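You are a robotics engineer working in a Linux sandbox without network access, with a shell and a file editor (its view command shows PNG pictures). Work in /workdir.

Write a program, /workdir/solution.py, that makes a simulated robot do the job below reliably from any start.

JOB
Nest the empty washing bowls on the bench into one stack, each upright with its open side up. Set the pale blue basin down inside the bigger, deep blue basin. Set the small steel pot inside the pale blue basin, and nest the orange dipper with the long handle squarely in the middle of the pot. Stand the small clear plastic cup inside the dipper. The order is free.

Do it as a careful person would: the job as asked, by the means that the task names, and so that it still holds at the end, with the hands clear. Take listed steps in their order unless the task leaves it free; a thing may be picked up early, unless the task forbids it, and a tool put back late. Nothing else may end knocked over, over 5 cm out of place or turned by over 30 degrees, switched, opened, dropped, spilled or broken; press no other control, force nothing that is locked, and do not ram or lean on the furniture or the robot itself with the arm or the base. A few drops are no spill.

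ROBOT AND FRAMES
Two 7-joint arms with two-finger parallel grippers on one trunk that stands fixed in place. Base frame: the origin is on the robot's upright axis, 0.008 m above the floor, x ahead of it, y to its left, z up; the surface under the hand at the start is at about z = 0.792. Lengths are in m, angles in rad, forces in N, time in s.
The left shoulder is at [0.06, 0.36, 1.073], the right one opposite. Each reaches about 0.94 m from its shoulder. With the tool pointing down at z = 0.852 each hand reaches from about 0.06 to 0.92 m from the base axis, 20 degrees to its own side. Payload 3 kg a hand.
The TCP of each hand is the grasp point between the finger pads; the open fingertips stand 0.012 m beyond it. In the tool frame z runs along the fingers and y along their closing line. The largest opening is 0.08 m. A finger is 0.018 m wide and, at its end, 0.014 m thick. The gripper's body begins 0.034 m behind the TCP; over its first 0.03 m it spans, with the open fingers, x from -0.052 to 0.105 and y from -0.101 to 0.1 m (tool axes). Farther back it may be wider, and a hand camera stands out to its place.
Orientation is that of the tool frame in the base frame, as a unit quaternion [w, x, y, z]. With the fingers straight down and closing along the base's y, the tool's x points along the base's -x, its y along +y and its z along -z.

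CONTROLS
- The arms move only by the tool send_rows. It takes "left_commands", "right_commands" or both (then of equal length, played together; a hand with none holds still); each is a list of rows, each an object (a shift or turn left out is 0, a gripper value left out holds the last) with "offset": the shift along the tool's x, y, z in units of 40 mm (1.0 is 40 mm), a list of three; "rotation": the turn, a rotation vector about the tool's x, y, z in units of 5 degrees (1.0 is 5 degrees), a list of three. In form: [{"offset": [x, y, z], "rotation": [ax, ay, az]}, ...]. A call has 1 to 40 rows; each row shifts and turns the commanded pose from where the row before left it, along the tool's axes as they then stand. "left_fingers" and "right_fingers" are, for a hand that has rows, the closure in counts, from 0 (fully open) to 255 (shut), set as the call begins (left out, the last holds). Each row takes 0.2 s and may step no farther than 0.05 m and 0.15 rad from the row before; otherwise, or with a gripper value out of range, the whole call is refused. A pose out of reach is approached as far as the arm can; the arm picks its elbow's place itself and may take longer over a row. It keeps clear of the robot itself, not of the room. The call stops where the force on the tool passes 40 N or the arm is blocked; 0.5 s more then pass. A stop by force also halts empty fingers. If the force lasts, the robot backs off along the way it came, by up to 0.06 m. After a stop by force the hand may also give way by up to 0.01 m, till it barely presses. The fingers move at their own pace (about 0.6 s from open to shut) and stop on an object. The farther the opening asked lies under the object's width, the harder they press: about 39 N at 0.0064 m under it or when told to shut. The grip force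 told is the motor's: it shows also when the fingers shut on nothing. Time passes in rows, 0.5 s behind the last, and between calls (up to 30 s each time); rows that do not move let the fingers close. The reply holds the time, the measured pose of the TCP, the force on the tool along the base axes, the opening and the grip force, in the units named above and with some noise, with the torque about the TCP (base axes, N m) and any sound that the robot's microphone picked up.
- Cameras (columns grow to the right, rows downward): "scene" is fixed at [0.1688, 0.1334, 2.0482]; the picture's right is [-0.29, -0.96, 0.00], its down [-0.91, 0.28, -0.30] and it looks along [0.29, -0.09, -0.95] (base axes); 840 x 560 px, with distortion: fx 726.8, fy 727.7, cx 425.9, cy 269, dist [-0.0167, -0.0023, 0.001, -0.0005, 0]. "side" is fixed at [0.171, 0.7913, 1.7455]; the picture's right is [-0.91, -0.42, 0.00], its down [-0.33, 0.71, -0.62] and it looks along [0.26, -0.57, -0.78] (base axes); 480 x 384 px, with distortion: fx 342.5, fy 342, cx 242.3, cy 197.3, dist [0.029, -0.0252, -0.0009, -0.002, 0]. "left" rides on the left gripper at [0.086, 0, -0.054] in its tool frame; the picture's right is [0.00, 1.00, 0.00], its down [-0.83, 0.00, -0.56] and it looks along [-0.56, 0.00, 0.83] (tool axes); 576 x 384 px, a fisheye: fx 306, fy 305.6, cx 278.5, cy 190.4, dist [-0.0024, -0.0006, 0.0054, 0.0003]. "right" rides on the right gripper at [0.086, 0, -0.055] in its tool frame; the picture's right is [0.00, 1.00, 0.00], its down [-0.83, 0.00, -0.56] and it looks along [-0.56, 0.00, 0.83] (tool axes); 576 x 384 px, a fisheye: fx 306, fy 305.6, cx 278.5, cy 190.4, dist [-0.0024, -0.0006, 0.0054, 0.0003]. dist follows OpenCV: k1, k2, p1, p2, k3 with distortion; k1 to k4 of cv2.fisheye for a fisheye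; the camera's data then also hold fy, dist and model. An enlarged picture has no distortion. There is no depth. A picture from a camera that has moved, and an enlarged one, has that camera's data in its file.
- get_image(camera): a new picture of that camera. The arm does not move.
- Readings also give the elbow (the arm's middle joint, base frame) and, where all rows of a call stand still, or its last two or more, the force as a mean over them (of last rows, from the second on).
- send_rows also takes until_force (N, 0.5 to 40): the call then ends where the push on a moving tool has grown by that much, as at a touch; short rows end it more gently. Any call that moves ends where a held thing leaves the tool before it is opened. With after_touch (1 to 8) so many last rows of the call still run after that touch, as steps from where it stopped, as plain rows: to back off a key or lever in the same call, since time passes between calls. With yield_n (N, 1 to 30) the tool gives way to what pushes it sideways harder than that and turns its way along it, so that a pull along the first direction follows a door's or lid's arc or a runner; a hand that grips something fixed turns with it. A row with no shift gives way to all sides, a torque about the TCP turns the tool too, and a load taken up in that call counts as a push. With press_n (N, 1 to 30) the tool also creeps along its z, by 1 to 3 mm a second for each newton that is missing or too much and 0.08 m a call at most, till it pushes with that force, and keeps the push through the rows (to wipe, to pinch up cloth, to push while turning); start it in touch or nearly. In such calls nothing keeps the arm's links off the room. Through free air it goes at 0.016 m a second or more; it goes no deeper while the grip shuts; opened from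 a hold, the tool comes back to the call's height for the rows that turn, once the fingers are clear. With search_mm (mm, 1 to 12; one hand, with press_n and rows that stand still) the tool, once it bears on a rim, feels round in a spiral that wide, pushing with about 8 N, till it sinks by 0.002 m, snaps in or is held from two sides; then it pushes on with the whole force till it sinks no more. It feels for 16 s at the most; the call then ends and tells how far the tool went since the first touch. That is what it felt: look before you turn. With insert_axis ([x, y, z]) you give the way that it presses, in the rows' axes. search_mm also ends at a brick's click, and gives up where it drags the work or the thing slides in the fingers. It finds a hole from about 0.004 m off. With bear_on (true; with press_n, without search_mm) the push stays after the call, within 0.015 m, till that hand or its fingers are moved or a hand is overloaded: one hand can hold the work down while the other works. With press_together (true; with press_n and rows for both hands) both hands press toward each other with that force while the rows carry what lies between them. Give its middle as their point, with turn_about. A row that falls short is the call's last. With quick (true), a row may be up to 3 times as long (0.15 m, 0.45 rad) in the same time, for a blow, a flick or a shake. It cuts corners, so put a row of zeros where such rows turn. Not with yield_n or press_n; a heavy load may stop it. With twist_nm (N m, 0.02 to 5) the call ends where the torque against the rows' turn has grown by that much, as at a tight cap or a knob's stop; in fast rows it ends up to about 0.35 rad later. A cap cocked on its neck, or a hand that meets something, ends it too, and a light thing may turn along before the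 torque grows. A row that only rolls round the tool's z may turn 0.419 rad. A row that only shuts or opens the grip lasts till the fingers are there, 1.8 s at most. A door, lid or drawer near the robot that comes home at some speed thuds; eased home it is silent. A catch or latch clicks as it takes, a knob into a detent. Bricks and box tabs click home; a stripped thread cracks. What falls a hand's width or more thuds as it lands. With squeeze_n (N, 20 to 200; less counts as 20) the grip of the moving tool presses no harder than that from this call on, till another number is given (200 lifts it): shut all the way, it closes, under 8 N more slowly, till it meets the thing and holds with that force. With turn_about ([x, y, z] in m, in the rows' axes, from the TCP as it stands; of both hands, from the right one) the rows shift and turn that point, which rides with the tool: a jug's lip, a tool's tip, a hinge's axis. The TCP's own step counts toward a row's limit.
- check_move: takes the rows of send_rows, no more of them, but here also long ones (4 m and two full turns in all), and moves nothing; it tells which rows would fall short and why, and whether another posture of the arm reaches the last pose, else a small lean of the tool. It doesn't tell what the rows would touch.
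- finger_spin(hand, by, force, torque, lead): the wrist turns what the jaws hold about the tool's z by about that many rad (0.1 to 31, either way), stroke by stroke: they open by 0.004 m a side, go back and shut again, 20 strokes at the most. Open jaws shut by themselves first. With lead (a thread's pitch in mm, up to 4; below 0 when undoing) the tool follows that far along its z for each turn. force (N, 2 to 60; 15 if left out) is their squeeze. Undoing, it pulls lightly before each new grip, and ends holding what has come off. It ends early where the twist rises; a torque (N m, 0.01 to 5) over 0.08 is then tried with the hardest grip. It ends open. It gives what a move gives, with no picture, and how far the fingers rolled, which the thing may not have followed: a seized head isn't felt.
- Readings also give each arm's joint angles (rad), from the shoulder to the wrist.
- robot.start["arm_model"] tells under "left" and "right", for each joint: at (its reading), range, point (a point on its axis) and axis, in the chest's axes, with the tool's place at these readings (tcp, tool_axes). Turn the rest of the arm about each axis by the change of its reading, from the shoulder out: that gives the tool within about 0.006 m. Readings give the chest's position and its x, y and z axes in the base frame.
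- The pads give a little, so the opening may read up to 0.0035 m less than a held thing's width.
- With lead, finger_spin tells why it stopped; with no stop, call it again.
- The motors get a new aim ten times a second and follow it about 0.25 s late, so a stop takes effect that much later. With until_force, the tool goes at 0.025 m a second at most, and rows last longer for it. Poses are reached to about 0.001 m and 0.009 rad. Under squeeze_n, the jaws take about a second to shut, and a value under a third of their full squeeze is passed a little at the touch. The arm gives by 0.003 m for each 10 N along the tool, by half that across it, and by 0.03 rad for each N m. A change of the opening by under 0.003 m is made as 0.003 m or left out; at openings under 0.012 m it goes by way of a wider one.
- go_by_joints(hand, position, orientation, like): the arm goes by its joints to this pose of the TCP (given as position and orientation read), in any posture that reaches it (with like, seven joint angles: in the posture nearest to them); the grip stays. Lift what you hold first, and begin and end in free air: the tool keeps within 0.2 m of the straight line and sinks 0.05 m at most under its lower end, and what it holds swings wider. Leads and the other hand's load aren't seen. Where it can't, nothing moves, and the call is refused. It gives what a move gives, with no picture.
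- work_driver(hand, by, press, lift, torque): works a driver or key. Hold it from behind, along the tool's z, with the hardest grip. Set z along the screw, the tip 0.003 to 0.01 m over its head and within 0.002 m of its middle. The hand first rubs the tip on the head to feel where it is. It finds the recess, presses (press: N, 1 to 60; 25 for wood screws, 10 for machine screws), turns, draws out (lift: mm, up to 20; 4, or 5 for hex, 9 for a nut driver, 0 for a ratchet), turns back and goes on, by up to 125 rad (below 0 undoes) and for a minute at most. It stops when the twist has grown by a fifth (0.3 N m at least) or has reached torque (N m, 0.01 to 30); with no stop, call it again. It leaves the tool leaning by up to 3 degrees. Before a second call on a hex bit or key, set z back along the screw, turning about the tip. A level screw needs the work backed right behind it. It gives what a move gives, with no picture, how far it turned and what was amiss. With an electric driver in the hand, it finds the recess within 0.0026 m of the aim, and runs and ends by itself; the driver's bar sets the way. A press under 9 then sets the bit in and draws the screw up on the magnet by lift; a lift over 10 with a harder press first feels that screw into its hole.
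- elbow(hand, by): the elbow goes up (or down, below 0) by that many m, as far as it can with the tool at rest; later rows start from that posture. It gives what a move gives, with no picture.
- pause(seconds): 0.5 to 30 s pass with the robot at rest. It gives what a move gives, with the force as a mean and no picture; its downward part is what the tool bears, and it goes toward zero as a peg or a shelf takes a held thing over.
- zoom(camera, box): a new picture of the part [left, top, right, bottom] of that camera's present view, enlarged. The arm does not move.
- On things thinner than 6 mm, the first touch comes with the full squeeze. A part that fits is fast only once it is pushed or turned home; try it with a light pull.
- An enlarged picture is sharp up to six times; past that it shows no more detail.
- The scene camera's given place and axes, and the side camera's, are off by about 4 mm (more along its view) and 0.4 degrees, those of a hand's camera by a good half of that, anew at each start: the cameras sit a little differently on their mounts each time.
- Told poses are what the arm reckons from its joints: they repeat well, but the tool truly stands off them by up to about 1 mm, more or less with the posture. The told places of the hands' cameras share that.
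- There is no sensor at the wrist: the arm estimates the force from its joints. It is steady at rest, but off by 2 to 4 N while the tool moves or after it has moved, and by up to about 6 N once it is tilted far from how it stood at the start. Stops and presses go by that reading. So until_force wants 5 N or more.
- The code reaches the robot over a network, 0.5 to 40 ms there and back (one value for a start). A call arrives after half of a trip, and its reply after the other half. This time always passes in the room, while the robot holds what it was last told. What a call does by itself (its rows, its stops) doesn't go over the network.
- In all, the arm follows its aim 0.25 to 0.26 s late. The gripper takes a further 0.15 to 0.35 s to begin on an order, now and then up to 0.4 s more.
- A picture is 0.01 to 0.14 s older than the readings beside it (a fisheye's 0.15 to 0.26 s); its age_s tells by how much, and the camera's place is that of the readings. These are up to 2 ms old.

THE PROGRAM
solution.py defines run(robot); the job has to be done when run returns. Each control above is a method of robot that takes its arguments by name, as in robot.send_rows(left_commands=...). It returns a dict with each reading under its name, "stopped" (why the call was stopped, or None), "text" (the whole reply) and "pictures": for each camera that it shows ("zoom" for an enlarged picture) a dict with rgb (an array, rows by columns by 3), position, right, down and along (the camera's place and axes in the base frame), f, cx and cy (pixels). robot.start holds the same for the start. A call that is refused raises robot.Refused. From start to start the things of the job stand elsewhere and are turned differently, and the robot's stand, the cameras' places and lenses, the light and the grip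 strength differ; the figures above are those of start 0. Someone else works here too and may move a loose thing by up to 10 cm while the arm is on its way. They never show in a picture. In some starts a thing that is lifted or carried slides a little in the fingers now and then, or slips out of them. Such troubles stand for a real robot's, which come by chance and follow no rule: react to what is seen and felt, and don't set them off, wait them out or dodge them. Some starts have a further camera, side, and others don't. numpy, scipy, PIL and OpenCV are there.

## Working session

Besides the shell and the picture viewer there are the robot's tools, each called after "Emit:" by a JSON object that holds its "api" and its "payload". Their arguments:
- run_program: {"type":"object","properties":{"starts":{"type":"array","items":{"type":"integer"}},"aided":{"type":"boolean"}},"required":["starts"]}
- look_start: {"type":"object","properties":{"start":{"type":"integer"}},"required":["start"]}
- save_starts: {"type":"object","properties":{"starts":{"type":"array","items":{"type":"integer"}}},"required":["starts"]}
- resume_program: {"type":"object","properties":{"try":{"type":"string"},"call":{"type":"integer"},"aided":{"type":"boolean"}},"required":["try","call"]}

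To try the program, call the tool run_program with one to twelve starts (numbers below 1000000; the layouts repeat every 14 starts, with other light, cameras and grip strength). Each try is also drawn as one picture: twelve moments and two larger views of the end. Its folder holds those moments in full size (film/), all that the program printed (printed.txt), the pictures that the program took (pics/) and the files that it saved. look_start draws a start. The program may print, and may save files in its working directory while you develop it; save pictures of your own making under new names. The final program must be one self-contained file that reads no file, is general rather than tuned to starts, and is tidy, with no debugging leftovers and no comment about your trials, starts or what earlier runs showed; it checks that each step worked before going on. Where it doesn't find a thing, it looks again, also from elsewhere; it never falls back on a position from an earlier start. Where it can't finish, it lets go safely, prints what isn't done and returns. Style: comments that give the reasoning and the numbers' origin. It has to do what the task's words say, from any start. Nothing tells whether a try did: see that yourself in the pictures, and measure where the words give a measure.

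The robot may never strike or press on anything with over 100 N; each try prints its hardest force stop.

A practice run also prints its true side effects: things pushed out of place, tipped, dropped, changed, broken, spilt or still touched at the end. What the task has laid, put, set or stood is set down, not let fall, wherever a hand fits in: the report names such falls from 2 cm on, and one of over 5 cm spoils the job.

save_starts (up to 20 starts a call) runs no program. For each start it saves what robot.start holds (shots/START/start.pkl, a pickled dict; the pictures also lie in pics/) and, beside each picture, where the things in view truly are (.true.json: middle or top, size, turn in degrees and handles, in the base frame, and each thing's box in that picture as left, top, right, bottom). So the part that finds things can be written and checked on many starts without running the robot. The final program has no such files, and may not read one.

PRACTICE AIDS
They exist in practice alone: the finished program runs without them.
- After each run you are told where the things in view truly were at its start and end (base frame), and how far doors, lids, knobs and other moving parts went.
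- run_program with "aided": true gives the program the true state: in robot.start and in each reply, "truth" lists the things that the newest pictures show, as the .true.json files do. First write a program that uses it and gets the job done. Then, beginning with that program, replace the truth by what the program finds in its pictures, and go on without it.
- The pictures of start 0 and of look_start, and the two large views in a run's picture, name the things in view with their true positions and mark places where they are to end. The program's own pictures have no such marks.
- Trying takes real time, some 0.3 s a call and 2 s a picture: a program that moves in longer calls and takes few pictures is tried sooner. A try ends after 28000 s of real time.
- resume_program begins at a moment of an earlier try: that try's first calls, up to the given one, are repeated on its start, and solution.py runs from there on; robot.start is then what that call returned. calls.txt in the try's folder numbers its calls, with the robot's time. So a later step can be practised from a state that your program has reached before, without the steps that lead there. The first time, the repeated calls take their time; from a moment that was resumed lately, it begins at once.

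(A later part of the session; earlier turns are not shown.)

Emit:
{"api": "run_program", "payload": {"starts": [33,35,42,49], "aided": true}}

```text
start 33: the program ran to its end; ended at 573 s after 268 calls; force stops 0; side effects: none; picture: runs/030_start33/film.png
truly, at the start (base frame, m): pale blue basin middle [0.593, -0.322, 0.874], turned -96.0 degrees; big blue basin middle [0.615, 0.148, 0.897], turned -96.0 degrees; steel pot middle [0.391, -0.149, 0.834], turned -96.0 degrees; orange water dipper middle [0.359, -0.43, 0.854], turned -96.0 degrees; clear dosing cup middle [0.558, 0.479, 0.843], turned -52.0 degrees; green spout cap middle [0.799, -0.476, 1.039], turned -106.0 degrees
truly, at the end (base frame, m): pale blue basin middle [0.591, -0.318, 0.874], turned -95.0 degrees; big blue basin middle [0.616, 0.148, 0.897], turned -96.0 degrees; steel pot middle [0.391, -0.149, 0.834], turned -96.0 degrees; orange water dipper middle [0.359, -0.43, 0.854], turned -96.0 degrees; clear dosing cup middle [0.558, 0.479, 0.843], turned -52.0 degrees; sponge middle [0.513, -0.766, 0.824]; washing-up liquid middle [0.799, -0.476, 0.92], turned -106.0 degrees; green spout cap middle [0.799, -0.476, 1.039], turned -106.0 degrees
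0.024 6 0.035 hit False op 0.0032: [1 [  6. 125.  99.] t0 0.0031] kept
0.024 3 0.035 hit False op 0.0032: [1 [ -1. 125.  99.] t1 0.0031] kept
0.022 11 0.035 hit False op 0.0032: [1 [ 15. 125. 101.] t1 0.0031] [11 [ 15. 127. 104.] t1 0.003] [13 [ 14. 126. 107.] t1 0.003] [17 [ 15. 124. 111.] t1 0.0032] kept
0.02 0 0.035 hit False op 0.0031: [1 [-13. 126. 102.] t0 0.0031] kept
0.014 0 0.035 hit False op 0.003: [1 [ -9. 117. 121.] t5 0.0043] kept
0.014 6 0.035 hit False op 0.003: [1 [  5. 126. 107.] t1 0.003] kept

start 35: the program ran to its end; ended at 575 s after 268 calls; force stops 0; side effects: none; picture: runs/030_start35/film.png
truly, at the start (base frame, m): pale blue basin middle [0.64, -0.316, 0.868], turned -87.0 degrees; big blue basin middle [0.588, 0.152, 0.891], turned -87.0 degrees; steel pot middle [0.413, -0.177, 0.828], turned -87.0 degrees; orange water dipper middle [0.426, -0.46, 0.848], turned -87.0 degrees; clear dosing cup middle [0.532, 0.498, 0.837], turned 132.0 degrees
truly, at the end (base frame, m): pale blue basin middle [0.63, -0.327, 0.868], turned -74.0 degrees; big blue basin middle [0.59, 0.15, 0.891], turned -87.0 degrees; steel pot middle [0.413, -0.177, 0.828], turned -87.0 degrees; orange water dipper middle [0.426, -0.46, 0.848], turned -87.0 degrees; clear dosing cup middle [0.532, 0.498, 0.837], turned 132.0 degrees; green bench drawer middle [0.502, -0.028, 0.671], slid to 0.0 (shut 0.0, open 0.33); yellow bench drawer middle [0.527, -0.574, 0.671], slid to 0.0 (shut 0.0, open 0.33); washing-up liquid middle [0.868, -0.436, 0.914], turned -97.0 degrees
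truly, parts that move: green bench drawer slides from 0 (shut) to 330 (open) mm: 0 at the start, 0 to 0 on the way, 0 at the end; yellow bench drawer slides from 0 (shut) to 330 (open) mm: 0 at the start, 0 to 0 on the way, 0 at the end
0.024 6 0.035 hit False op 0.0043: [1 [  6. 125. 101.] t4 0.004] kept
0.024 3 0.035 hit False op 0.0032: [1 [ 15. 126. 107.] t0 0.0031] kept
0.022 11 0.035 hit False op 0.0031: [1 [  1. 119. 119.] t3 0.004] [13 [  1. 121. 116.] t3 0.0038] kept
0.02 0 0.035 hit False op 0.0032: [1 [  8. 125. 102.] t1 0.0031] kept
0.014 0 0.035 hit False op 0.0031: [1 [  8. 126. 108.] t1 0.0031] kept
0.014 6 0.035 hit False op 0.0031: [1 [-12. 126. 108.] t2 0.0031] kept

start 42: the program ran to its end; ended at 571 s after 268 calls; force stops 0; side effects: none; picture: runs/030_start42/film.png
truly, at the start (base frame, m): pale blue basin middle [0.619, -0.201, 0.857], turned -88.0 degrees; big blue basin middle [0.57, 0.268, 0.881], turned -88.0 degrees; steel pot middle [0.393, -0.059, 0.818], turned -88.0 degrees; orange water dipper middle [0.404, -0.343, 0.838], turned -88.0 degrees; clear dosing cup middle [0.375, 0.568, 0.827], turned 25.0 degrees; green spout cap middle [0.846, -0.322, 1.023], turned -98.0 degrees
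truly, at the end (base frame, m): pale blue basin middle [0.615, -0.185, 0.857], turned -69.0 degrees; big blue basin middle [0.57, 0.268, 0.881], turned -88.0 degrees; steel pot middle [0.393, -0.059, 0.818], turned -88.0 degrees; orange water dipper middle [0.404, -0.343, 0.838], turned -88.0 degrees; clear dosing cup middle [0.375, 0.568, 0.827], turned 25.0 degrees; green bench drawer middle [0.488, -0.035, 0.66], slid to 0.0 (shut 0.0, open 0.33); sponge middle [0.607, -0.651, 0.808]; washing-up liquid middle [0.846, -0.322, 0.904], turned -98.0 degrees; green spout cap middle [0.846, -0.322, 1.023], turned -98.0 degrees
truly, parts that move: green bench drawer slides from 0 (shut) to 330 (open) mm: 0 at the start, 0 to 0 on the way, 0 at the end
0.024 6 0.035 hit True op 0.0041: [1 [ 10. 125. 102.] t4 0.0037] kept
0.024 3 0.035 hit False op 0.0031: [1 [ 15. 124. 100.] t2 0.0031] kept
0.022 11 0.035 hit False op 0.0037: [1 [-14. 125. 104.] t5 0.0031] kept
0.02 0 0.035 hit False op 0.0031: [1 [  8. 125. 103.] t0 0.0031] kept
0.014 0 0.035 hit False op 0.0031: [1 [  8. 126. 109.] t1 0.0031] kept
0.014 6 0.035 hit False op 0.0041: [1 [ 11. 126. 110.] t2 0.0037] [5 [ 14. 126. 110.] t4 0.0031] kept

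start 49: the program ran to its end; ended at 579 s after 268 calls; force stops 0; side effects: none; picture: runs/030_start49/film.png
truly, at the start (base frame, m): pale blue basin middle [0.64, -0.316, 0.868], turned -87.0 degrees; big blue basin middle [0.588, 0.152, 0.891], turned -87.0 degrees; steel pot middle [0.413, -0.177, 0.828], turned -87.0 degrees; orange water dipper middle [0.426, -0.46, 0.848], turned -87.0 degrees; clear dosing cup middle [0.532, 0.498, 0.837], turned 132.0 degrees; green spout cap middle [0.868, -0.436, 1.033], turned -97.0 degrees
truly, at the end (base frame, m): pale blue basin middle [0.637, -0.312, 0.868], turned -92.0 degrees; big blue basin middle [0.589, 0.151, 0.891], turned -87.0 degrees; steel pot middle [0.413, -0.177, 0.828], turned -87.0 degrees; orange water dipper middle [0.425, -0.46, 0.848], turned -87.0 degrees; clear dosing cup middle [0.532, 0.498, 0.837], turned 132.0 degrees; washing-up liquid middle [0.868, -0.436, 0.914], turned -97.0 degrees; green spout cap middle [0.868, -0.436, 1.033], turned -97.0 degrees
0.024 6 0.035 hit False op 0.0045: [1 [  6. 126. 102.] t1 0.0042] kept
0.024 3 0.035 hit False op 0.0031: [1 [ 19. 125.  99.] t1 0.0031] kept
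0.022 11 0.035 hit False op 0.0034: [1 [-16. 125. 102.] t3 0.0031] kept
0.02 0 0.035 hit False op 0.0031: [1 [-10. 118. 120.] t4 0.0039] [19 [-10. 120. 118.] t3 0.0039] kept
0.014 0 0.035 hit False op 0.0031: [1 [ -9. 127. 107.] t2 0.0031] kept
0.014 6 0.035 hit False op 0.0031: [1 [  4. 126. 106.] t1 0.0031] kept
```

```bash
cd /workdir && ls && ls dev dev/src && cat dev/build.sh && wc -l dev/src/* && cat dev/src/01_head.py
```

```text
dev
pics
runs
shots
solution.py
start0
dev:
build.sh
cam.py
cupset.py
drop.py
ds.py
e1.py
e2.py
e3.py
e4.py
e5.py
e6.py
holds.py
jmax.sh
lg.sh
lib0.py
mont.py
quiet.py
rows.pkl
src
src_v1
src_v2
sub.py
t1.py
t10.py
t11.py
t12.py
t13.py
t14.py
t15.py
t16.py
t2.py
t3.py
t4.py
t5.py
t6.py
t7.py
t8.py
t9.py
tcarry.py
tcarry_pale.py
tcarry_pot.py
tpark.py
wrap.py

dev/src:
01_head.py
02_shapes.py
03_vision.py
04_arm.py
05_plan.py
06_job.py
#!/bin/sh
# build.sh [dev] : concatenates the parts into solution.py
cd /workdir; cat dev/src/*.py > solution.py; for f in "$@"; do cat dev/$f.py >> solution.py; done; python -c "import ast;ast.parse(open('solution.py').read())"
   84 dev/src/01_head.py
  176 dev/src/02_shapes.py
  378 dev/src/03_vision.py
  141 dev/src/04_arm.py
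  237 dev/src/05_plan.py
  342 dev/src/06_job.py
 1358 total
"""Nest five washing bowls into one stack: big basin, pale basin, steel pot, dipper, clear cup.

Every bowl is modelled as a thin cone with a floor and a rim. The hand cameras find a bowl by
matching that model's outline to the edges in their pictures: on the bench, in the fingers and
in the stack. Each bowl is pinched by its wall, carried over, lowered until it touches and let
go. After every step the program looks at what really happened and goes on from there.
"""
import itertools
from dataclasses import dataclass, replace

import cv2
import numpy as np
from scipy.spatial import ConvexHull
from scipy.spatial.transform import Rotation

DEG = np.pi / 180
UP = np.array([0.0, 0.0, 1.0])


# ---------------------------------------------------------------------------------------------
# Poses are 4 x 4 matrices. The helpers also take arrays of arguments and give arrays of poses.
# ---------------------------------------------------------------------------------------------

def shift(x=0.0, y=0.0, z=0.0):
    vector = np.stack(np.broadcast_arrays(x, y, z), -1)
    pose = np.tile(np.eye(4), vector.shape[:-1] + (1, 1))
    pose[..., :3, 3] = vector
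    return pose


def turn(x=0.0, y=0.0, z=0.0):
    """The pose turned by the rotation vector (x, y, z)."""
    vector = np.stack(np.broadcast_arrays(x, y, z), -1).astype(float)
    pose = np.tile(np.eye(4), vector.shape[:-1] + (1, 1))
    matrices = Rotation.from_rotvec(vector.reshape(-1, 3)).as_matrix()
    pose[..., :3, :3] = matrices.reshape(vector.shape[:-1] + (3, 3))
    return pose


def inverse(pose):
    return np.linalg.inv(pose)


def apply(pose, points):
    return points @ np.swapaxes(pose[..., :3, :3], -1, -2) + pose[..., None, :3, 3]


def unit(vectors):
    return vectors / (np.linalg.norm(vectors, axis=-1, keepdims=True) + 1e-12)


def heading(vector):
    return np.arctan2(vector[..., 1], vector[..., 0])


def level(vector):
    return vector * (1, 1, 0)


def length(vector):
    return np.linalg.norm(vector, axis=-1)


def wrap(angle):
    return (angle + np.pi) % (2 * np.pi) - np.pi


def turn_between(a, b):
    """Rotation vector from pose a to pose b, in a's axes."""
    return Rotation.from_matrix(a[:3, :3].T @ b[:3, :3]).as_rotvec()


def at_height(pose, z):
    return shift(z=z - pose[..., 2, 3]) @ pose


def ring(radius, z, count):
    angles = np.arange(count) * 2 * np.pi / count
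    return np.stack([radius * np.cos(angles), radius * np.sin(angles), np.full(count, z)], -1)


DOWN = turn(y=np.pi)  # the tool with its fingers straight down and its camera toward the robot
```

```bash
cd /workdir && cat dev/src/02*.py dev/src/03*.py
```

```text
# ---------------------------------------------------------------------------------------------
# The bowls. A bowl's frame has its origin under the middle of its floor, z toward the opening
# and x along the handle. Only the proportions are taken from here; the cameras measure the size.
# ---------------------------------------------------------------------------------------------

FLOOR = 0.004  # thickness of every bowl's floor
WALL = 0.003  # and of its wall


@dataclass(frozen=True)
class Shape:
    name: str
    foot: float  # radius of the wall's middle at the foot
    rim: float  # radius of the rim's middle line
    height: float  # height of that line
    lip: float  # half the rim's thickness; the basins' rims are rolled
    blueness: tuple  # range of (blue - red) / (blue + red), wide enough for any colour cast
    handle: tuple = None  # its root, its tip and its radius
    clear: bool = False

    @property
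    def slope(self):
        """The rim is flush with the wall's inside."""
        return (self.rim - self.lip + WALL / 2 - self.foot) / self.height

    def radius_at(self, z):
        return self.foot + self.slope * z


BIG = Shape("big blue basin", 0.167, 0.240, 0.165, 0.0085, (0.35, 1.0))
PALE = Shape("pale blue basin", 0.113, 0.1765, 0.121, 0.007, (0.05, 0.5))
POT = Shape("steel pot", 0.064, 0.0665, 0.050, 0.0017, (-0.35, 0.35))
DIPPER = Shape("orange dipper", 0.048, 0.0615, 0.0845, 0.0015, (-1.0, -0.3),
               handle=((0.061, 0, 0.075), (0.170, 0, 0.082), 0.009))
CUP = Shape("clear cup", 0.0218, 0.0297, 0.0695, 0.001, (-1.0, 1.0), clear=True)
ORDER = (BIG, PALE, POT, DIPPER, CUP)


def beneath(shape):
    return ORDER[ORDER.index(shape) - 1]


@dataclass(frozen=True, eq=False)
class Bowl:
    """A bowl as it was seen; match is the share of its outline that the pictures confirmed."""
    shape: Shape
    pose: np.ndarray
    scale: float = 1.0
    match: float = 0.0

    @property
    def place(self):
        return self.pose[:3, 3]

    @property
    def middle(self):
        return self.place + self.pose[:3, 2] * self.scale * self.shape.height / 2

    @property
    def marks(self):
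        """Its middle and its handle's tip: if these stay, it has not moved."""
        handle = self.shape.handle
        return np.array([self.middle, *(apply(self.pose, np.array(handle[1:2])) if handle else ())])

    def local(self, points):
        return apply(inverse(self.pose), points) / self.scale

    def skin(self, count=72):
        """Points on the outside, count to a ring, in the bowl's own frame."""
        shape = self.shape
        heights = np.linspace(0, shape.height, count // 12, endpoint=False)
        points = [ring(shape.radius_at(z) + WALL / 2, z, count) for z in heights]
        points.append(ring(shape.rim + shape.lip, shape.height, count))
        if shape.handle:
            root, tip, radius = shape.handle
            points += [middle + ring(radius, 0, 4)[:, ::-1]
                       for middle in np.linspace(root, tip, count // 4)]
        return self.scale * np.concatenate(points)

    def distance(self, points):
        """From each point to the nearest of wall, floor, rim and handle."""
        shape, local = self.shape, self.local(points)
        radius, z = np.hypot(local[..., 0], local[..., 1]), local[..., 2]
        nearest = np.clip((z + (radius - shape.foot) * shape.slope) / (1 + shape.slope ** 2),
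                          0, shape.height)
        distances = [np.hypot(radius - shape.radius_at(nearest), z - nearest) - WALL / 2,
                     np.hypot(np.maximum(radius - shape.foot, 0), z - FLOOR / 2) - FLOOR / 2,
                     np.hypot(radius - shape.rim, z - shape.height) - 1.5 * shape.lip]
        if shape.handle:
            root, tip, thickness = shape.handle
            along = np.subtract(tip, root)
            share = np.clip((local - root) @ along / (along @ along), 0, 1)
            distances.append(length(local - root - share[..., None] * along) - thickness)
        return self.scale * np.min(distances, axis=0)

    def height_under(self, points):
        """For an upright bowl: the height of its inside under each point, 0 beside the bowl."""
        shape = self.shape
        radius = length(level(points - self.place)) / self.scale
        inside = np.clip((radius - shape.foot) / shape.slope, FLOOR, shape.height + shape.lip)
        return (radius < shape.rim + shape.lip) * (self.place[2] + self.scale * inside)


def first_hit(shape, eye, rays):
    """The least t at which eye + t * ray meets the bowl, all in the bowl's frame."""
    ex, ey, ez = np.moveaxis(eye, -1, 0)
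    x, y, z = np.moveaxis(rays, -1, 0)
    eye_radius = shape.radius_at(ez)
    a = x * x + y * y - (shape.slope * z) ** 2
    b = ex * x + ey * y - eye_radius * shape.slope * z
    c = ex * ex + ey * ey - eye_radius ** 2
    least = np.full(x.shape, np.inf, np.float32)
    with np.errstate(invalid="ignore", divide="ignore"):
        root = np.sqrt(b * b - a * c)
        for t in ((-b - root) / a, (-b + root) / a):
            height = ez + t * z
            least = np.where((t > 0) & (t < least) & (height > 0) & (height < shape.height),
                             t, least)
        # The floor is a disc; a flat ring stands in for the rim.
        for height, inner, outer in ((FLOOR / 2, 0, shape.foot),
                                     (shape.height, shape.rim - shape.lip, shape.rim + shape.lip)):
            t = (height - ez) / z
            radius = np.hypot(ex + t * x, ey + t * y)
            least = np.where((t > 0) & (t < least) & (radius >= inner) & (radius < outer), t, least)
    return least


def outline(shape, eyes, count):
    """The edges that a bowl shows to each of the eyes: points, tangents and whether in sight."""
    eye = eyes[:, None, :]
    parts = []

    def tube_edge(middle, along, radius, shows=True):
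        parts.append((middle + radius * unit(np.cross(middle - eye, along)), along, shows))

    around = np.cross(UP, ring(1, 0, count))
    rim_shows = foot_shows = True
    if shape.clear:
        # Clear plastic shows little but its silhouette, unless it is seen nearly end on.
        facing = (eye * ring(1, 0, count)).sum(-1) > shape.radius_at(eye[..., 2])
        end_on = np.abs(eye[..., 2]) > 0.6 * length(eye)
        rim_shows = end_on | (facing != (eye[..., 2] > shape.height))
        foot_shows = end_on | (facing != (eye[..., 2] < 0))
    else:
        parts.append((ring(shape.radius_at(FLOOR) - WALL / 2, FLOOR, count), around, True))
    # The rim's inner edge is left out: it has the bowl's own colour on both sides.
    tube_edge(ring(shape.rim, shape.height, count), around, shape.lip, rim_shows)
    parts.append((ring(shape.foot + WALL / 2, 0.001, count), around, foot_shows))

    # The wall's two contour lines lie where the line of sight grazes the cone.
    grazing = shape.radius_at(eye[..., 2]) / (np.hypot(eye[..., 0], eye[..., 1]) + 1e-9)
    heights = np.linspace(0.1, 0.9, count // (2 if shape.clear else 4)) * (shape.height - shape.lip)
    radii = shape.radius_at(heights) + WALL / 2
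    for sign in (-1, 1):
        angle = np.arctan2(eye[..., 1], eye[..., 0]) + sign * np.arccos(np.clip(grazing, -1, 1))
        outward = np.stack([np.cos(angle), np.sin(angle), 0 * angle], -1)
        parts.append((outward * radii[:, None] + UP * heights[:, None],
                      outward * shape.slope + UP, np.abs(grazing) < 1))

    if shape.handle:
        root, tip, radius = shape.handle
        for side in (-radius, radius):
            tube_edge(np.linspace(root, tip, count // 3 + 1)[1:], unit(np.subtract(tip, root)), side)

    sizes = [(len(eyes), part[0].shape[-2]) for part in parts]
    points, tangents = (
        np.concatenate([np.broadcast_to(part[i], size + (3,)) for part, size in zip(parts, sizes)],
                       1, dtype=np.float32) for i in (0, 1))
    exists = np.concatenate([np.broadcast_to(part[2], size) for part, size in zip(parts, sizes)], 1)
    eye = eye.astype(np.float32)
    rays = points - eye
    # A point is hidden when its own bowl lies more than 5 mm in front of it.
    hidden = (1 - first_hit(shape, eye, rays)) * length(rays) > 0.005
    return points, tangents, exists & (shape.clear | ~hidden)


# ---------------------------------------------------------------------------------------------
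# Seeing
# ---------------------------------------------------------------------------------------------

def block(xs, ys, zs):
    return np.array(list(itertools.product(xs, ys, zs)))


def finger_blocks(opening):
    """The fingers' corners in the tool frame. From 14 mm at the end they thicken to 26 mm."""
    wedge, base = (block((-0.01, 0.01), (0, 0.026), zs)
                   for zs in ((-0.022, 0.012), (-0.034, -0.022)))
    wedge[(wedge[:, 1] > 0) & (wedge[:, 2] > 0), 1] = 0.014
    return [(part + (0, opening / 2, 0)) * (1, side, 1)
            for part in (wedge, base) for side in (-1, 1)]


def climb(merit, size, blurs):
    """Maximise merit(trials, blur) over vectors whose parts are expected within about +-1.

    A cloud of trials moves to its best fifth and takes on that fifth's form, which copes with
    narrow valleys such as that between distance and size.
    """
    random = np.random.default_rng(0)
    mean, cloud = np.zeros(size), np.eye(size)
    for blur in np.repeat(blurs, 7):
        trials = random.multivariate_normal(mean, cloud, 150)
        # The slight pull toward zero settles what the pictures leave open.
        merits = merit(trials, blur) - 0.002 * (trials ** 2).sum(1)
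        best = trials[np.argsort(-merits)[:30]] - mean
        cloud = 0.3 * cloud + 0.7 * best.T @ best / len(best) + 1e-6 * np.eye(size)
        mean = mean + best.mean(0)
    return mean


class View:
    """One picture of a hand camera, prepared for matching outlines."""

    def __init__(self, picture, tool, opening, mount_error=(0, 0, 0)):
        self.picture, self.tool, self.opening = picture, tool, opening
        self.eye = picture["position"] + tool[:3, :3] @ mount_error
        self.axes = np.array([picture["right"], picture["down"], picture["along"]], float)
        rgb = cv2.GaussianBlur(picture["rgb"].astype(np.float32), (0, 0), 1.0)
        self.size = rgb.shape[:2]
        self.blueness = (rgb[..., 2] - rgb[..., 0]) / (rgb[..., 2] + rgb[..., 0] + 8)
        self.edges = self._edges(rgb)
        self.rays = self._rays()
        self.open_view = self._open_view()
        self._fields = {}

    def _bend(self, angle):
        """The fisheye's radius in focal lengths for a ray this far off its axis."""
        return angle * np.polyval([*self.picture["dist"][::-1], 1], angle * angle).astype(angle.dtype)

    def project(self, points):
        """Column and row of points that are given in the camera's axes."""
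        x, y, z = np.moveaxis(points.astype(np.float32), -1, 0)
        off_axis = np.hypot(x, y) + 1e-9
        gain = self._bend(np.arctan2(off_axis, z)) / off_axis
        data = self.picture
        return (np.float32(data["cx"]) + np.float32(data["f"]) * gain * x,
                np.float32(data["cy"]) + np.float32(data["fy"]) * gain * y)

    def pixels(self, points):
        return self.project((points - self.eye) @ self.axes.T)

    def _rays(self):
        rows, columns = np.indices(self.size)
        x = (columns - self.picture["cx"]) / self.picture["f"]
        y = (rows - self.picture["cy"]) / self.picture["fy"]
        radius = np.hypot(x, y) + 1e-9
        angles = np.linspace(0, 1.5, 100)
        angle = np.interp(radius, self._bend(angles), angles)
        gain = np.sin(angle) / radius
        return (np.stack([x * gain, y * gain, np.cos(angle)], -1) @ self.axes).astype(np.float32)

    @staticmethod
    def _edges(rgb):
        """Thin edges as (cos, sin) of twice their normal's angle, so texture cancels out.

        The weight saturates a little above the grain: the clear cup's faint edges then count
        nearly as much as the basins' strong ones.
        """
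        gx, gy = (cv2.Scharr(rgb, cv2.CV_32F, *order) / 32 for order in ((1, 0), (0, 1)))
        xx, yy, xy = (gx * gx).mean(-1), (gy * gy).mean(-1), (gx * gy).mean(-1)
        energy = xx + yy
        normal = np.arctan2(2 * xy, xx - yy) / 2
        rows, columns = np.indices(energy.shape, np.float32)

        def beside(step):
            return cv2.remap(energy, columns + step * np.cos(normal), rows + step * np.sin(normal),
                             cv2.INTER_LINEAR, borderMode=cv2.BORDER_REPLICATE)

        crest = (energy >= beside(1)) & (energy > beside(-1))
        # A soft shadow is as steep four pixels to either side; a real edge is not.
        shading = np.minimum(beside(4), beside(-4))
        grain = max(4 * np.percentile(energy, 30), 1.0)
        weight = crest / (energy + 2 * shading + grain)
        return np.stack([(xx - yy) * weight, 2 * xy * weight], -1).astype(np.float32)

    def field(self, blur):
        """The edges spread over about blur pixels; a clean edge keeps the value 1 on its crest."""
        if blur not in self._fields:
            spread = cv2.GaussianBlur(self.edges, (0, 0), blur) * (blur * np.sqrt(2 * np.pi))
            self._fields[blur] = spread.astype(np.float32)
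        return self._fields[blur]

    def agreement(self, points, tangents, blur):
        """Pixels of model points (camera axes), and how well an edge runs along each (up to 1)."""
        u, v = self.project(points)
        du, dv = np.subtract(self.project(points + 0.001 * tangents), (u, v))
        field = cv2.remap(self.field(blur), u, v, cv2.INTER_LINEAR)
        along = ((field[..., 0] * (dv * dv - du * du) - field[..., 1] * 2 * du * dv)
                 / (du * du + dv * dv + 1e-9))
        return u, v, np.tanh(1.5 * along)

    def _open_view(self):
        """False where the camera's own hand fills the picture."""
        mask = np.ones(self.size, np.uint8)
        for corners in finger_blocks(self.opening):
            pixels = np.stack(self.pixels(apply(self.tool, corners)), -1)
            cv2.fillConvexPoly(mask, cv2.convexHull(pixels.round().astype(np.int32)), 0)
        return cv2.erode(mask, np.ones((9, 9), np.uint8)) > 0

    def sight(self, others):
        """How far each pixel can see before the hand or one of the other bowls is in the way."""
        reach = np.where(self.open_view, 9, 0).astype(np.float32)
        for bowl in others:
            if not bowl.shape.clear:
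                rays = self.rays @ bowl.pose[:3, :3].astype(np.float32)
                eye = bowl.local(self.eye[None])[0].astype(np.float32)
                reach = np.minimum(reach, np.float32(bowl.scale) * first_hit(bowl.shape, eye, rays))
        # Widened a little, so that a bowl in front does not lend its edges to one behind.
        return cv2.erode(reach, np.ones((5, 5), np.uint8))


def mount_error(views):
    """How far a hand camera sits from its told place (tool axes), going by the finger pads.

    The told place is some 2 to 4 mm off, which would be half of the room left in the stack.
    """
    # Four crisp edges of a black rubber pad, with y counted from its gripping face.
    corners = np.array([(0.0088, 0.001, 0.0095), (0.0088, 0.0088, 0.0095),
                        (0.0088, 0.0088, -0.0055), (-0.0088, 0.0088, -0.0055),
                        (-0.0088, 0.001, -0.0055)])
    pad = np.linspace(corners[:-1], corners[1:], 8, axis=1)[:, 1:-1].reshape(-1, 3)
    along = np.repeat(unit(np.diff(corners, axis=0)), 6, axis=0)

    def merit(trials, blur):
        total = 0
        for view in views:
            points, tangents = (np.concatenate([half, half * (1, -1, 1)])
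                                for half in (pad + (0, view.opening / 2, 0), along))
            points = apply(view.tool, points - 0.004 * trials[:, None]) - view.eye
            tangents = tangents @ view.tool[:3, :3].T
            total += view.agreement(points @ view.axes.T, tangents @ view.axes.T, blur)[2].mean(1)
        return total / len(views)

    return 0.004 * climb(merit, 3, (6, 3, 1.5))


# Edges are spread over ever fewer pixels as a fit closes in. A coarse start draws a fit in from
# farther off, but may hand it over to a neighbouring edge.
FINE, COARSE = (3, 1.5), (10, 5, 2.5, 1.5)


class Matcher:
    """Rates poses of one bowl by how well its outline lies on the edges of some views."""

    def __init__(self, shape, views, others, doubt=0.25):
        """So that a few lucky points don't outweigh a whole outline, every pose is charged with
        some points that don't match; doubt gives their number in rings."""
        self.shape, self.doubt = shape, doubt
        self.views = [(view, view.sight(others)) for view in views]

    def rate(self, poses, scales, blur, count=48):
        """Mean agreement (0 to 1) of the outline's visible points, for each pose."""
        scales = np.broadcast_to(scales, len(poses))
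        agreement, seen = np.zeros((2, len(poses)))
        for view, sight in self.views:
            away = poses[:, :3, 3] - view.eye
            eyes = -np.einsum("nij,ni->nj", poses[:, :3, :3], away) / scales[:, None]
            points, tangents, visible = outline(self.shape, eyes, count)
            to_camera = (view.axes @ poses[:, :3, :3] * scales[:, None, None]).astype(np.float32)
            to_camera = np.swapaxes(to_camera, 1, 2)
            points = points @ to_camera + (away @ view.axes.T)[:, None].astype(np.float32)
            u, v, along = view.agreement(points, tangents @ to_camera, blur)
            # Outside the picture the sight reads 0, so such points don't count either.
            visible &= (np.linalg.norm(points, axis=-1)
                        < cv2.remap(sight, u, v, cv2.INTER_NEAREST) + 0.012)
            agreement += (along * visible).sum(1)
            seen += visible.sum(1)
        return agreement / (seen + self.doubt * count)

    def has_colour(self, poses):
        """For each pose: whether half of some spots on the wall show the bowl's colour."""
        z = 0.8 * self.shape.height
        spots = apply(poses, ring(self.shape.radius_at(z) - 0.005, z, 6))
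        low, high = self.shape.blueness
        right, seen = np.zeros((2, len(poses)))
        for view, sight in self.views:
            u, v = (np.round(value).astype(int) for value in view.pixels(spots))
            inside = (u >= 0) & (u < view.size[1]) & (v >= 0) & (v < view.size[0])
            u, v = u * inside, v * inside
            visible = inside & (np.linalg.norm(spots - view.eye, axis=-1) < sight[v, u] + 0.012)
            right += (visible & (view.blueness[v, u] > low) & (view.blueness[v, u] < high)).sum(1)
            seen += visible.sum(1)
        return (right > 0) & (2 * right >= seen)

    def refine(self, bowl, spread, blurs, frame=None):
        """Climb from a guess to the best matching pose near it.

        spread holds the expected errors: x, y, z, turns about x, y, z and relative size. They
        count in the bowl's own frame unless another one is given.
        """
        frame = bowl.pose if frame is None else frame

        def varied(steps):
            errors = (steps * spread).T
            return (frame @ shift(*errors[:3]) @ turn(*errors[3:6]) @ inverse(frame) @ bowl.pose,
                    bowl.scale * (1 + errors[6]))

        best = climb(lambda steps, blur: self.rate(*varied(steps), blur), 7, blurs)
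        poses, scales = varied(best[None])
        return Bowl(self.shape, poses[0], scales[0], self.rate(poses, scales, 2)[0])

    def search(self, poses, scale, spread, tries):
        """Refine the best few of many guesses; gives the best result."""
        poses = poses[self.has_colour(poses)]
        if not len(poses):
            return Bowl(self.shape, np.eye(4))
        merit = np.concatenate([self.rate(poses[i:i + 2000], scale, 4, 16)
                                for i in range(0, len(poses), 2000)])
        results = []
        for _ in range(tries):
            best = poses[np.argmax(merit)]
            results.append(self.refine(Bowl(self.shape, best, scale), spread, FINE))
            # The next try starts 2 cm away or turned by some 30 degrees at least.
            merit[(np.linalg.norm(poses[:, :3, 3] - best[:3, 3], axis=1) < 0.02)
                  & (np.linalg.norm(poses[:, :3, :3] - best[:3, :3], axis=(1, 2)) < 0.7)] = -1
        return max(results, key=lambda bowl: bowl.match)


# A bowl in full sight matches 0.55 to 0.8, a half hidden one or a chance fit about 0.4.
WEAK, FAIR, GOOD, CLEAR = 0.30, 0.42, 0.55, 0.63
FREE_SPREAD = np.array([0.006, 0.006, 0.005, 0.1, 0.1, 0.1, 0])


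def is_upright(bowl):
    return bowl.pose[2, 2] > np.cos(5 * DEG)  # two views tell a tilt to about 2 degrees


def standing_spread(shape, z, size=0.0):
    return np.array([0.006, 0.006, z, 0, 0, 0.06 if shape.handle else 0, size])


class Scene:
    """What is known of the bench and the bowls."""

    def __init__(self):
        self.bench = 0.80  # a guess from the robot's description; the first views measure it
        self.bowls = {}
        self.first_seen = {}
        self.last_seen = {}  # of lost bowls; kept until a grip proves that they are found

    def others(self, shape):
        return [bowl for bowl in self.bowls.values() if bowl.shape is not shape]

    def lose(self, shape):
        if shape in self.bowls:
            self.last_seen.setdefault(shape, self.bowls.pop(shape))

    def accept(self, bowl):
        self.bowls[bowl.shape] = bowl
        if bowl.shape not in self.first_seen:
            self.first_seen[bowl.shape] = bowl
            self.bench = np.median([seen.place[2] for seen in self.first_seen.values()])

    def support(self, shape, x, y):
        """The height on which a bowl stands at (x, y): the bench and the floors beneath it."""
        floors = [np.hypot(x - bowl.place[0], y - bowl.place[1]) < bowl.scale * bowl.shape.foot
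                  for bowl in self.bowls.values() if bowl.shape.rim > shape.rim]
        return self.bench + FLOOR * np.sum(floors, axis=0)

    def _search_standing(self, matcher, low, high):
        """The best fit of a bowl that stands anywhere between two corners."""
        shape, known = matcher.shape, self.first_seen.get(matcher.shape)
        x, y = np.mgrid[low[0]:high[0]:0.008, low[1]:high[1]:0.008].reshape(2, -1)
        poses = shift(x, y, self.support(shape, x, y))
        if shape.handle:
            poses = poses[matcher.has_colour(poses), None] @ turn(z=np.arange(0, 360, 6) * DEG)
        spread = standing_spread(shape, 0.003) if known else standing_spread(shape, 0.008, 0.03)
        return matcher.search(poses.reshape(-1, 4, 4), known.scale if known else 1.0, spread, 3)

    def _landings(self, bowl, scatter, on_others, count=100000):
        """Random poses in which a bowl may have come to rest, on the bench or on other bowls."""
        random = np.random.default_rng(0)
        middle = bowl.scale * bowl.shape.height / 2
        skin = bowl.skin(24)
        # On level ground it lies on a face of its hull; against a wall it may lean any way.
        downs = unit(random.normal(size=(count, 3)))
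        lying = slice(count // 3 if on_others else count)
        faces = ConvexHull(skin - middle * UP).equations
        downs[lying] = faces[np.argmax(downs[lying] @ faces[:, :3].T / -faces[:, 3], 1), :3]
        poses = (shift(*random.normal(bowl.middle[:2], scatter, (count, 2)).T)
                 @ turn(z=random.uniform(0, 2 * np.pi, count))
                 @ turn(y=np.arccos(np.clip(-downs[:, 2], -1, 1))) @ turn(z=-heading(downs))
                 @ shift(z=-middle))
        points = apply(poses, skin)
        lifts = self.bench - points[..., 2].min(1)
        if not on_others:
            return shift(z=lifts) @ poses
        raised = lifts
        for other in self.others(bowl.shape):
            raised = np.maximum(raised, (other.height_under(points) - points[..., 2]).max(1))
        return (shift(z=raised) @ poses)[raised > lifts]

    def find(self, shape, views):
        """Search the bench within reach for a standing bowl; gives whether it is found."""
        matcher = Matcher(shape, views, self.others(shape))
        bowl = self._search_standing(matcher, (0.2, -0.95), (0.95, 0.95))
        if bowl.match > GOOD:
            self.accept(bowl)
        elif bowl.match and shape not in self.first_seen:
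            self.last_seen[shape] = bowl  # worth a closer look
        return bowl.match > GOOD

    def search_fallen(self, shape, views):
        """The best fit among all poses, in ever wider circles round where a bowl was last seen."""
        last, matcher = self.last_seen[shape], Matcher(shape, views, self.others(shape), 1.5)
        best = replace(last, match=0.0)
        for scatter in (0.04, 0.09, 0.2):
            for on_others in (False, True):
                bowl = matcher.search(self._landings(last, scatter, on_others), last.scale,
                                      FREE_SPREAD, 6)
                best = bowl if bowl.match > best.match else best
            if best.match > GOOD:
                break
        return self._fit(matcher, best, FINE)

    @staticmethod
    def _fit(matcher, guess, blurs):
        """The best pose near a guess. To count as tilted, a bowl must fit clearly better so."""
        def upright(bowl):
            bowl = replace(bowl, pose=shift(*bowl.place) @ turn(z=heading(bowl.pose[:3, 0])))
            return matcher.refine(bowl, standing_spread(bowl.shape, 0.003), blurs)

        if is_upright(guess) and guess.match:  # it has been seen standing
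            return upright(guess)
        free = matcher.refine(guess, FREE_SPREAD, blurs)
        if not is_upright(guess):
            return upright(free) if is_upright(free) else free
        standing = upright(guess)
        return standing if is_upright(free) or free.match < standing.match + 0.02 else free

    def track(self, shape, views):
        """Measure a resting bowl again; gives whether the views showed it."""
        before = self.bowls[shape]

        def has_moved(bowl):
            return length(bowl.marks - before.marks).max() > 0.012

        matcher, needed = Matcher(shape, views, self.others(shape)), FAIR
        fits = [self._fit(matcher, before, blurs) for blurs in (FINE, COARSE)]
        if max(fit.match for fit in fits) < CLEAR:  # someone may have moved it, by up to 0.1 m
            fits.append(self._search_standing(matcher, before.place - 0.12, before.place + 0.12))
            if not has_moved(fits[-1]):  # chance would hardly have led the search back here
                needed = WEAK
        # That a bowl has moved is the less likely reading, so it takes clearly better evidence.
        bowl = max(fits, key=lambda fit: fit.match - 0.08 * has_moved(fit))
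        if bowl.match < (GOOD if has_moved(bowl) else needed):
            return False
        # A worse sight than the last tells that the bowl is still there, but no more than that.
        if has_moved(bowl) or bowl.match > min(CLEAR, before.match - 0.1):
            self.bowls[shape] = bowl
        return True
```

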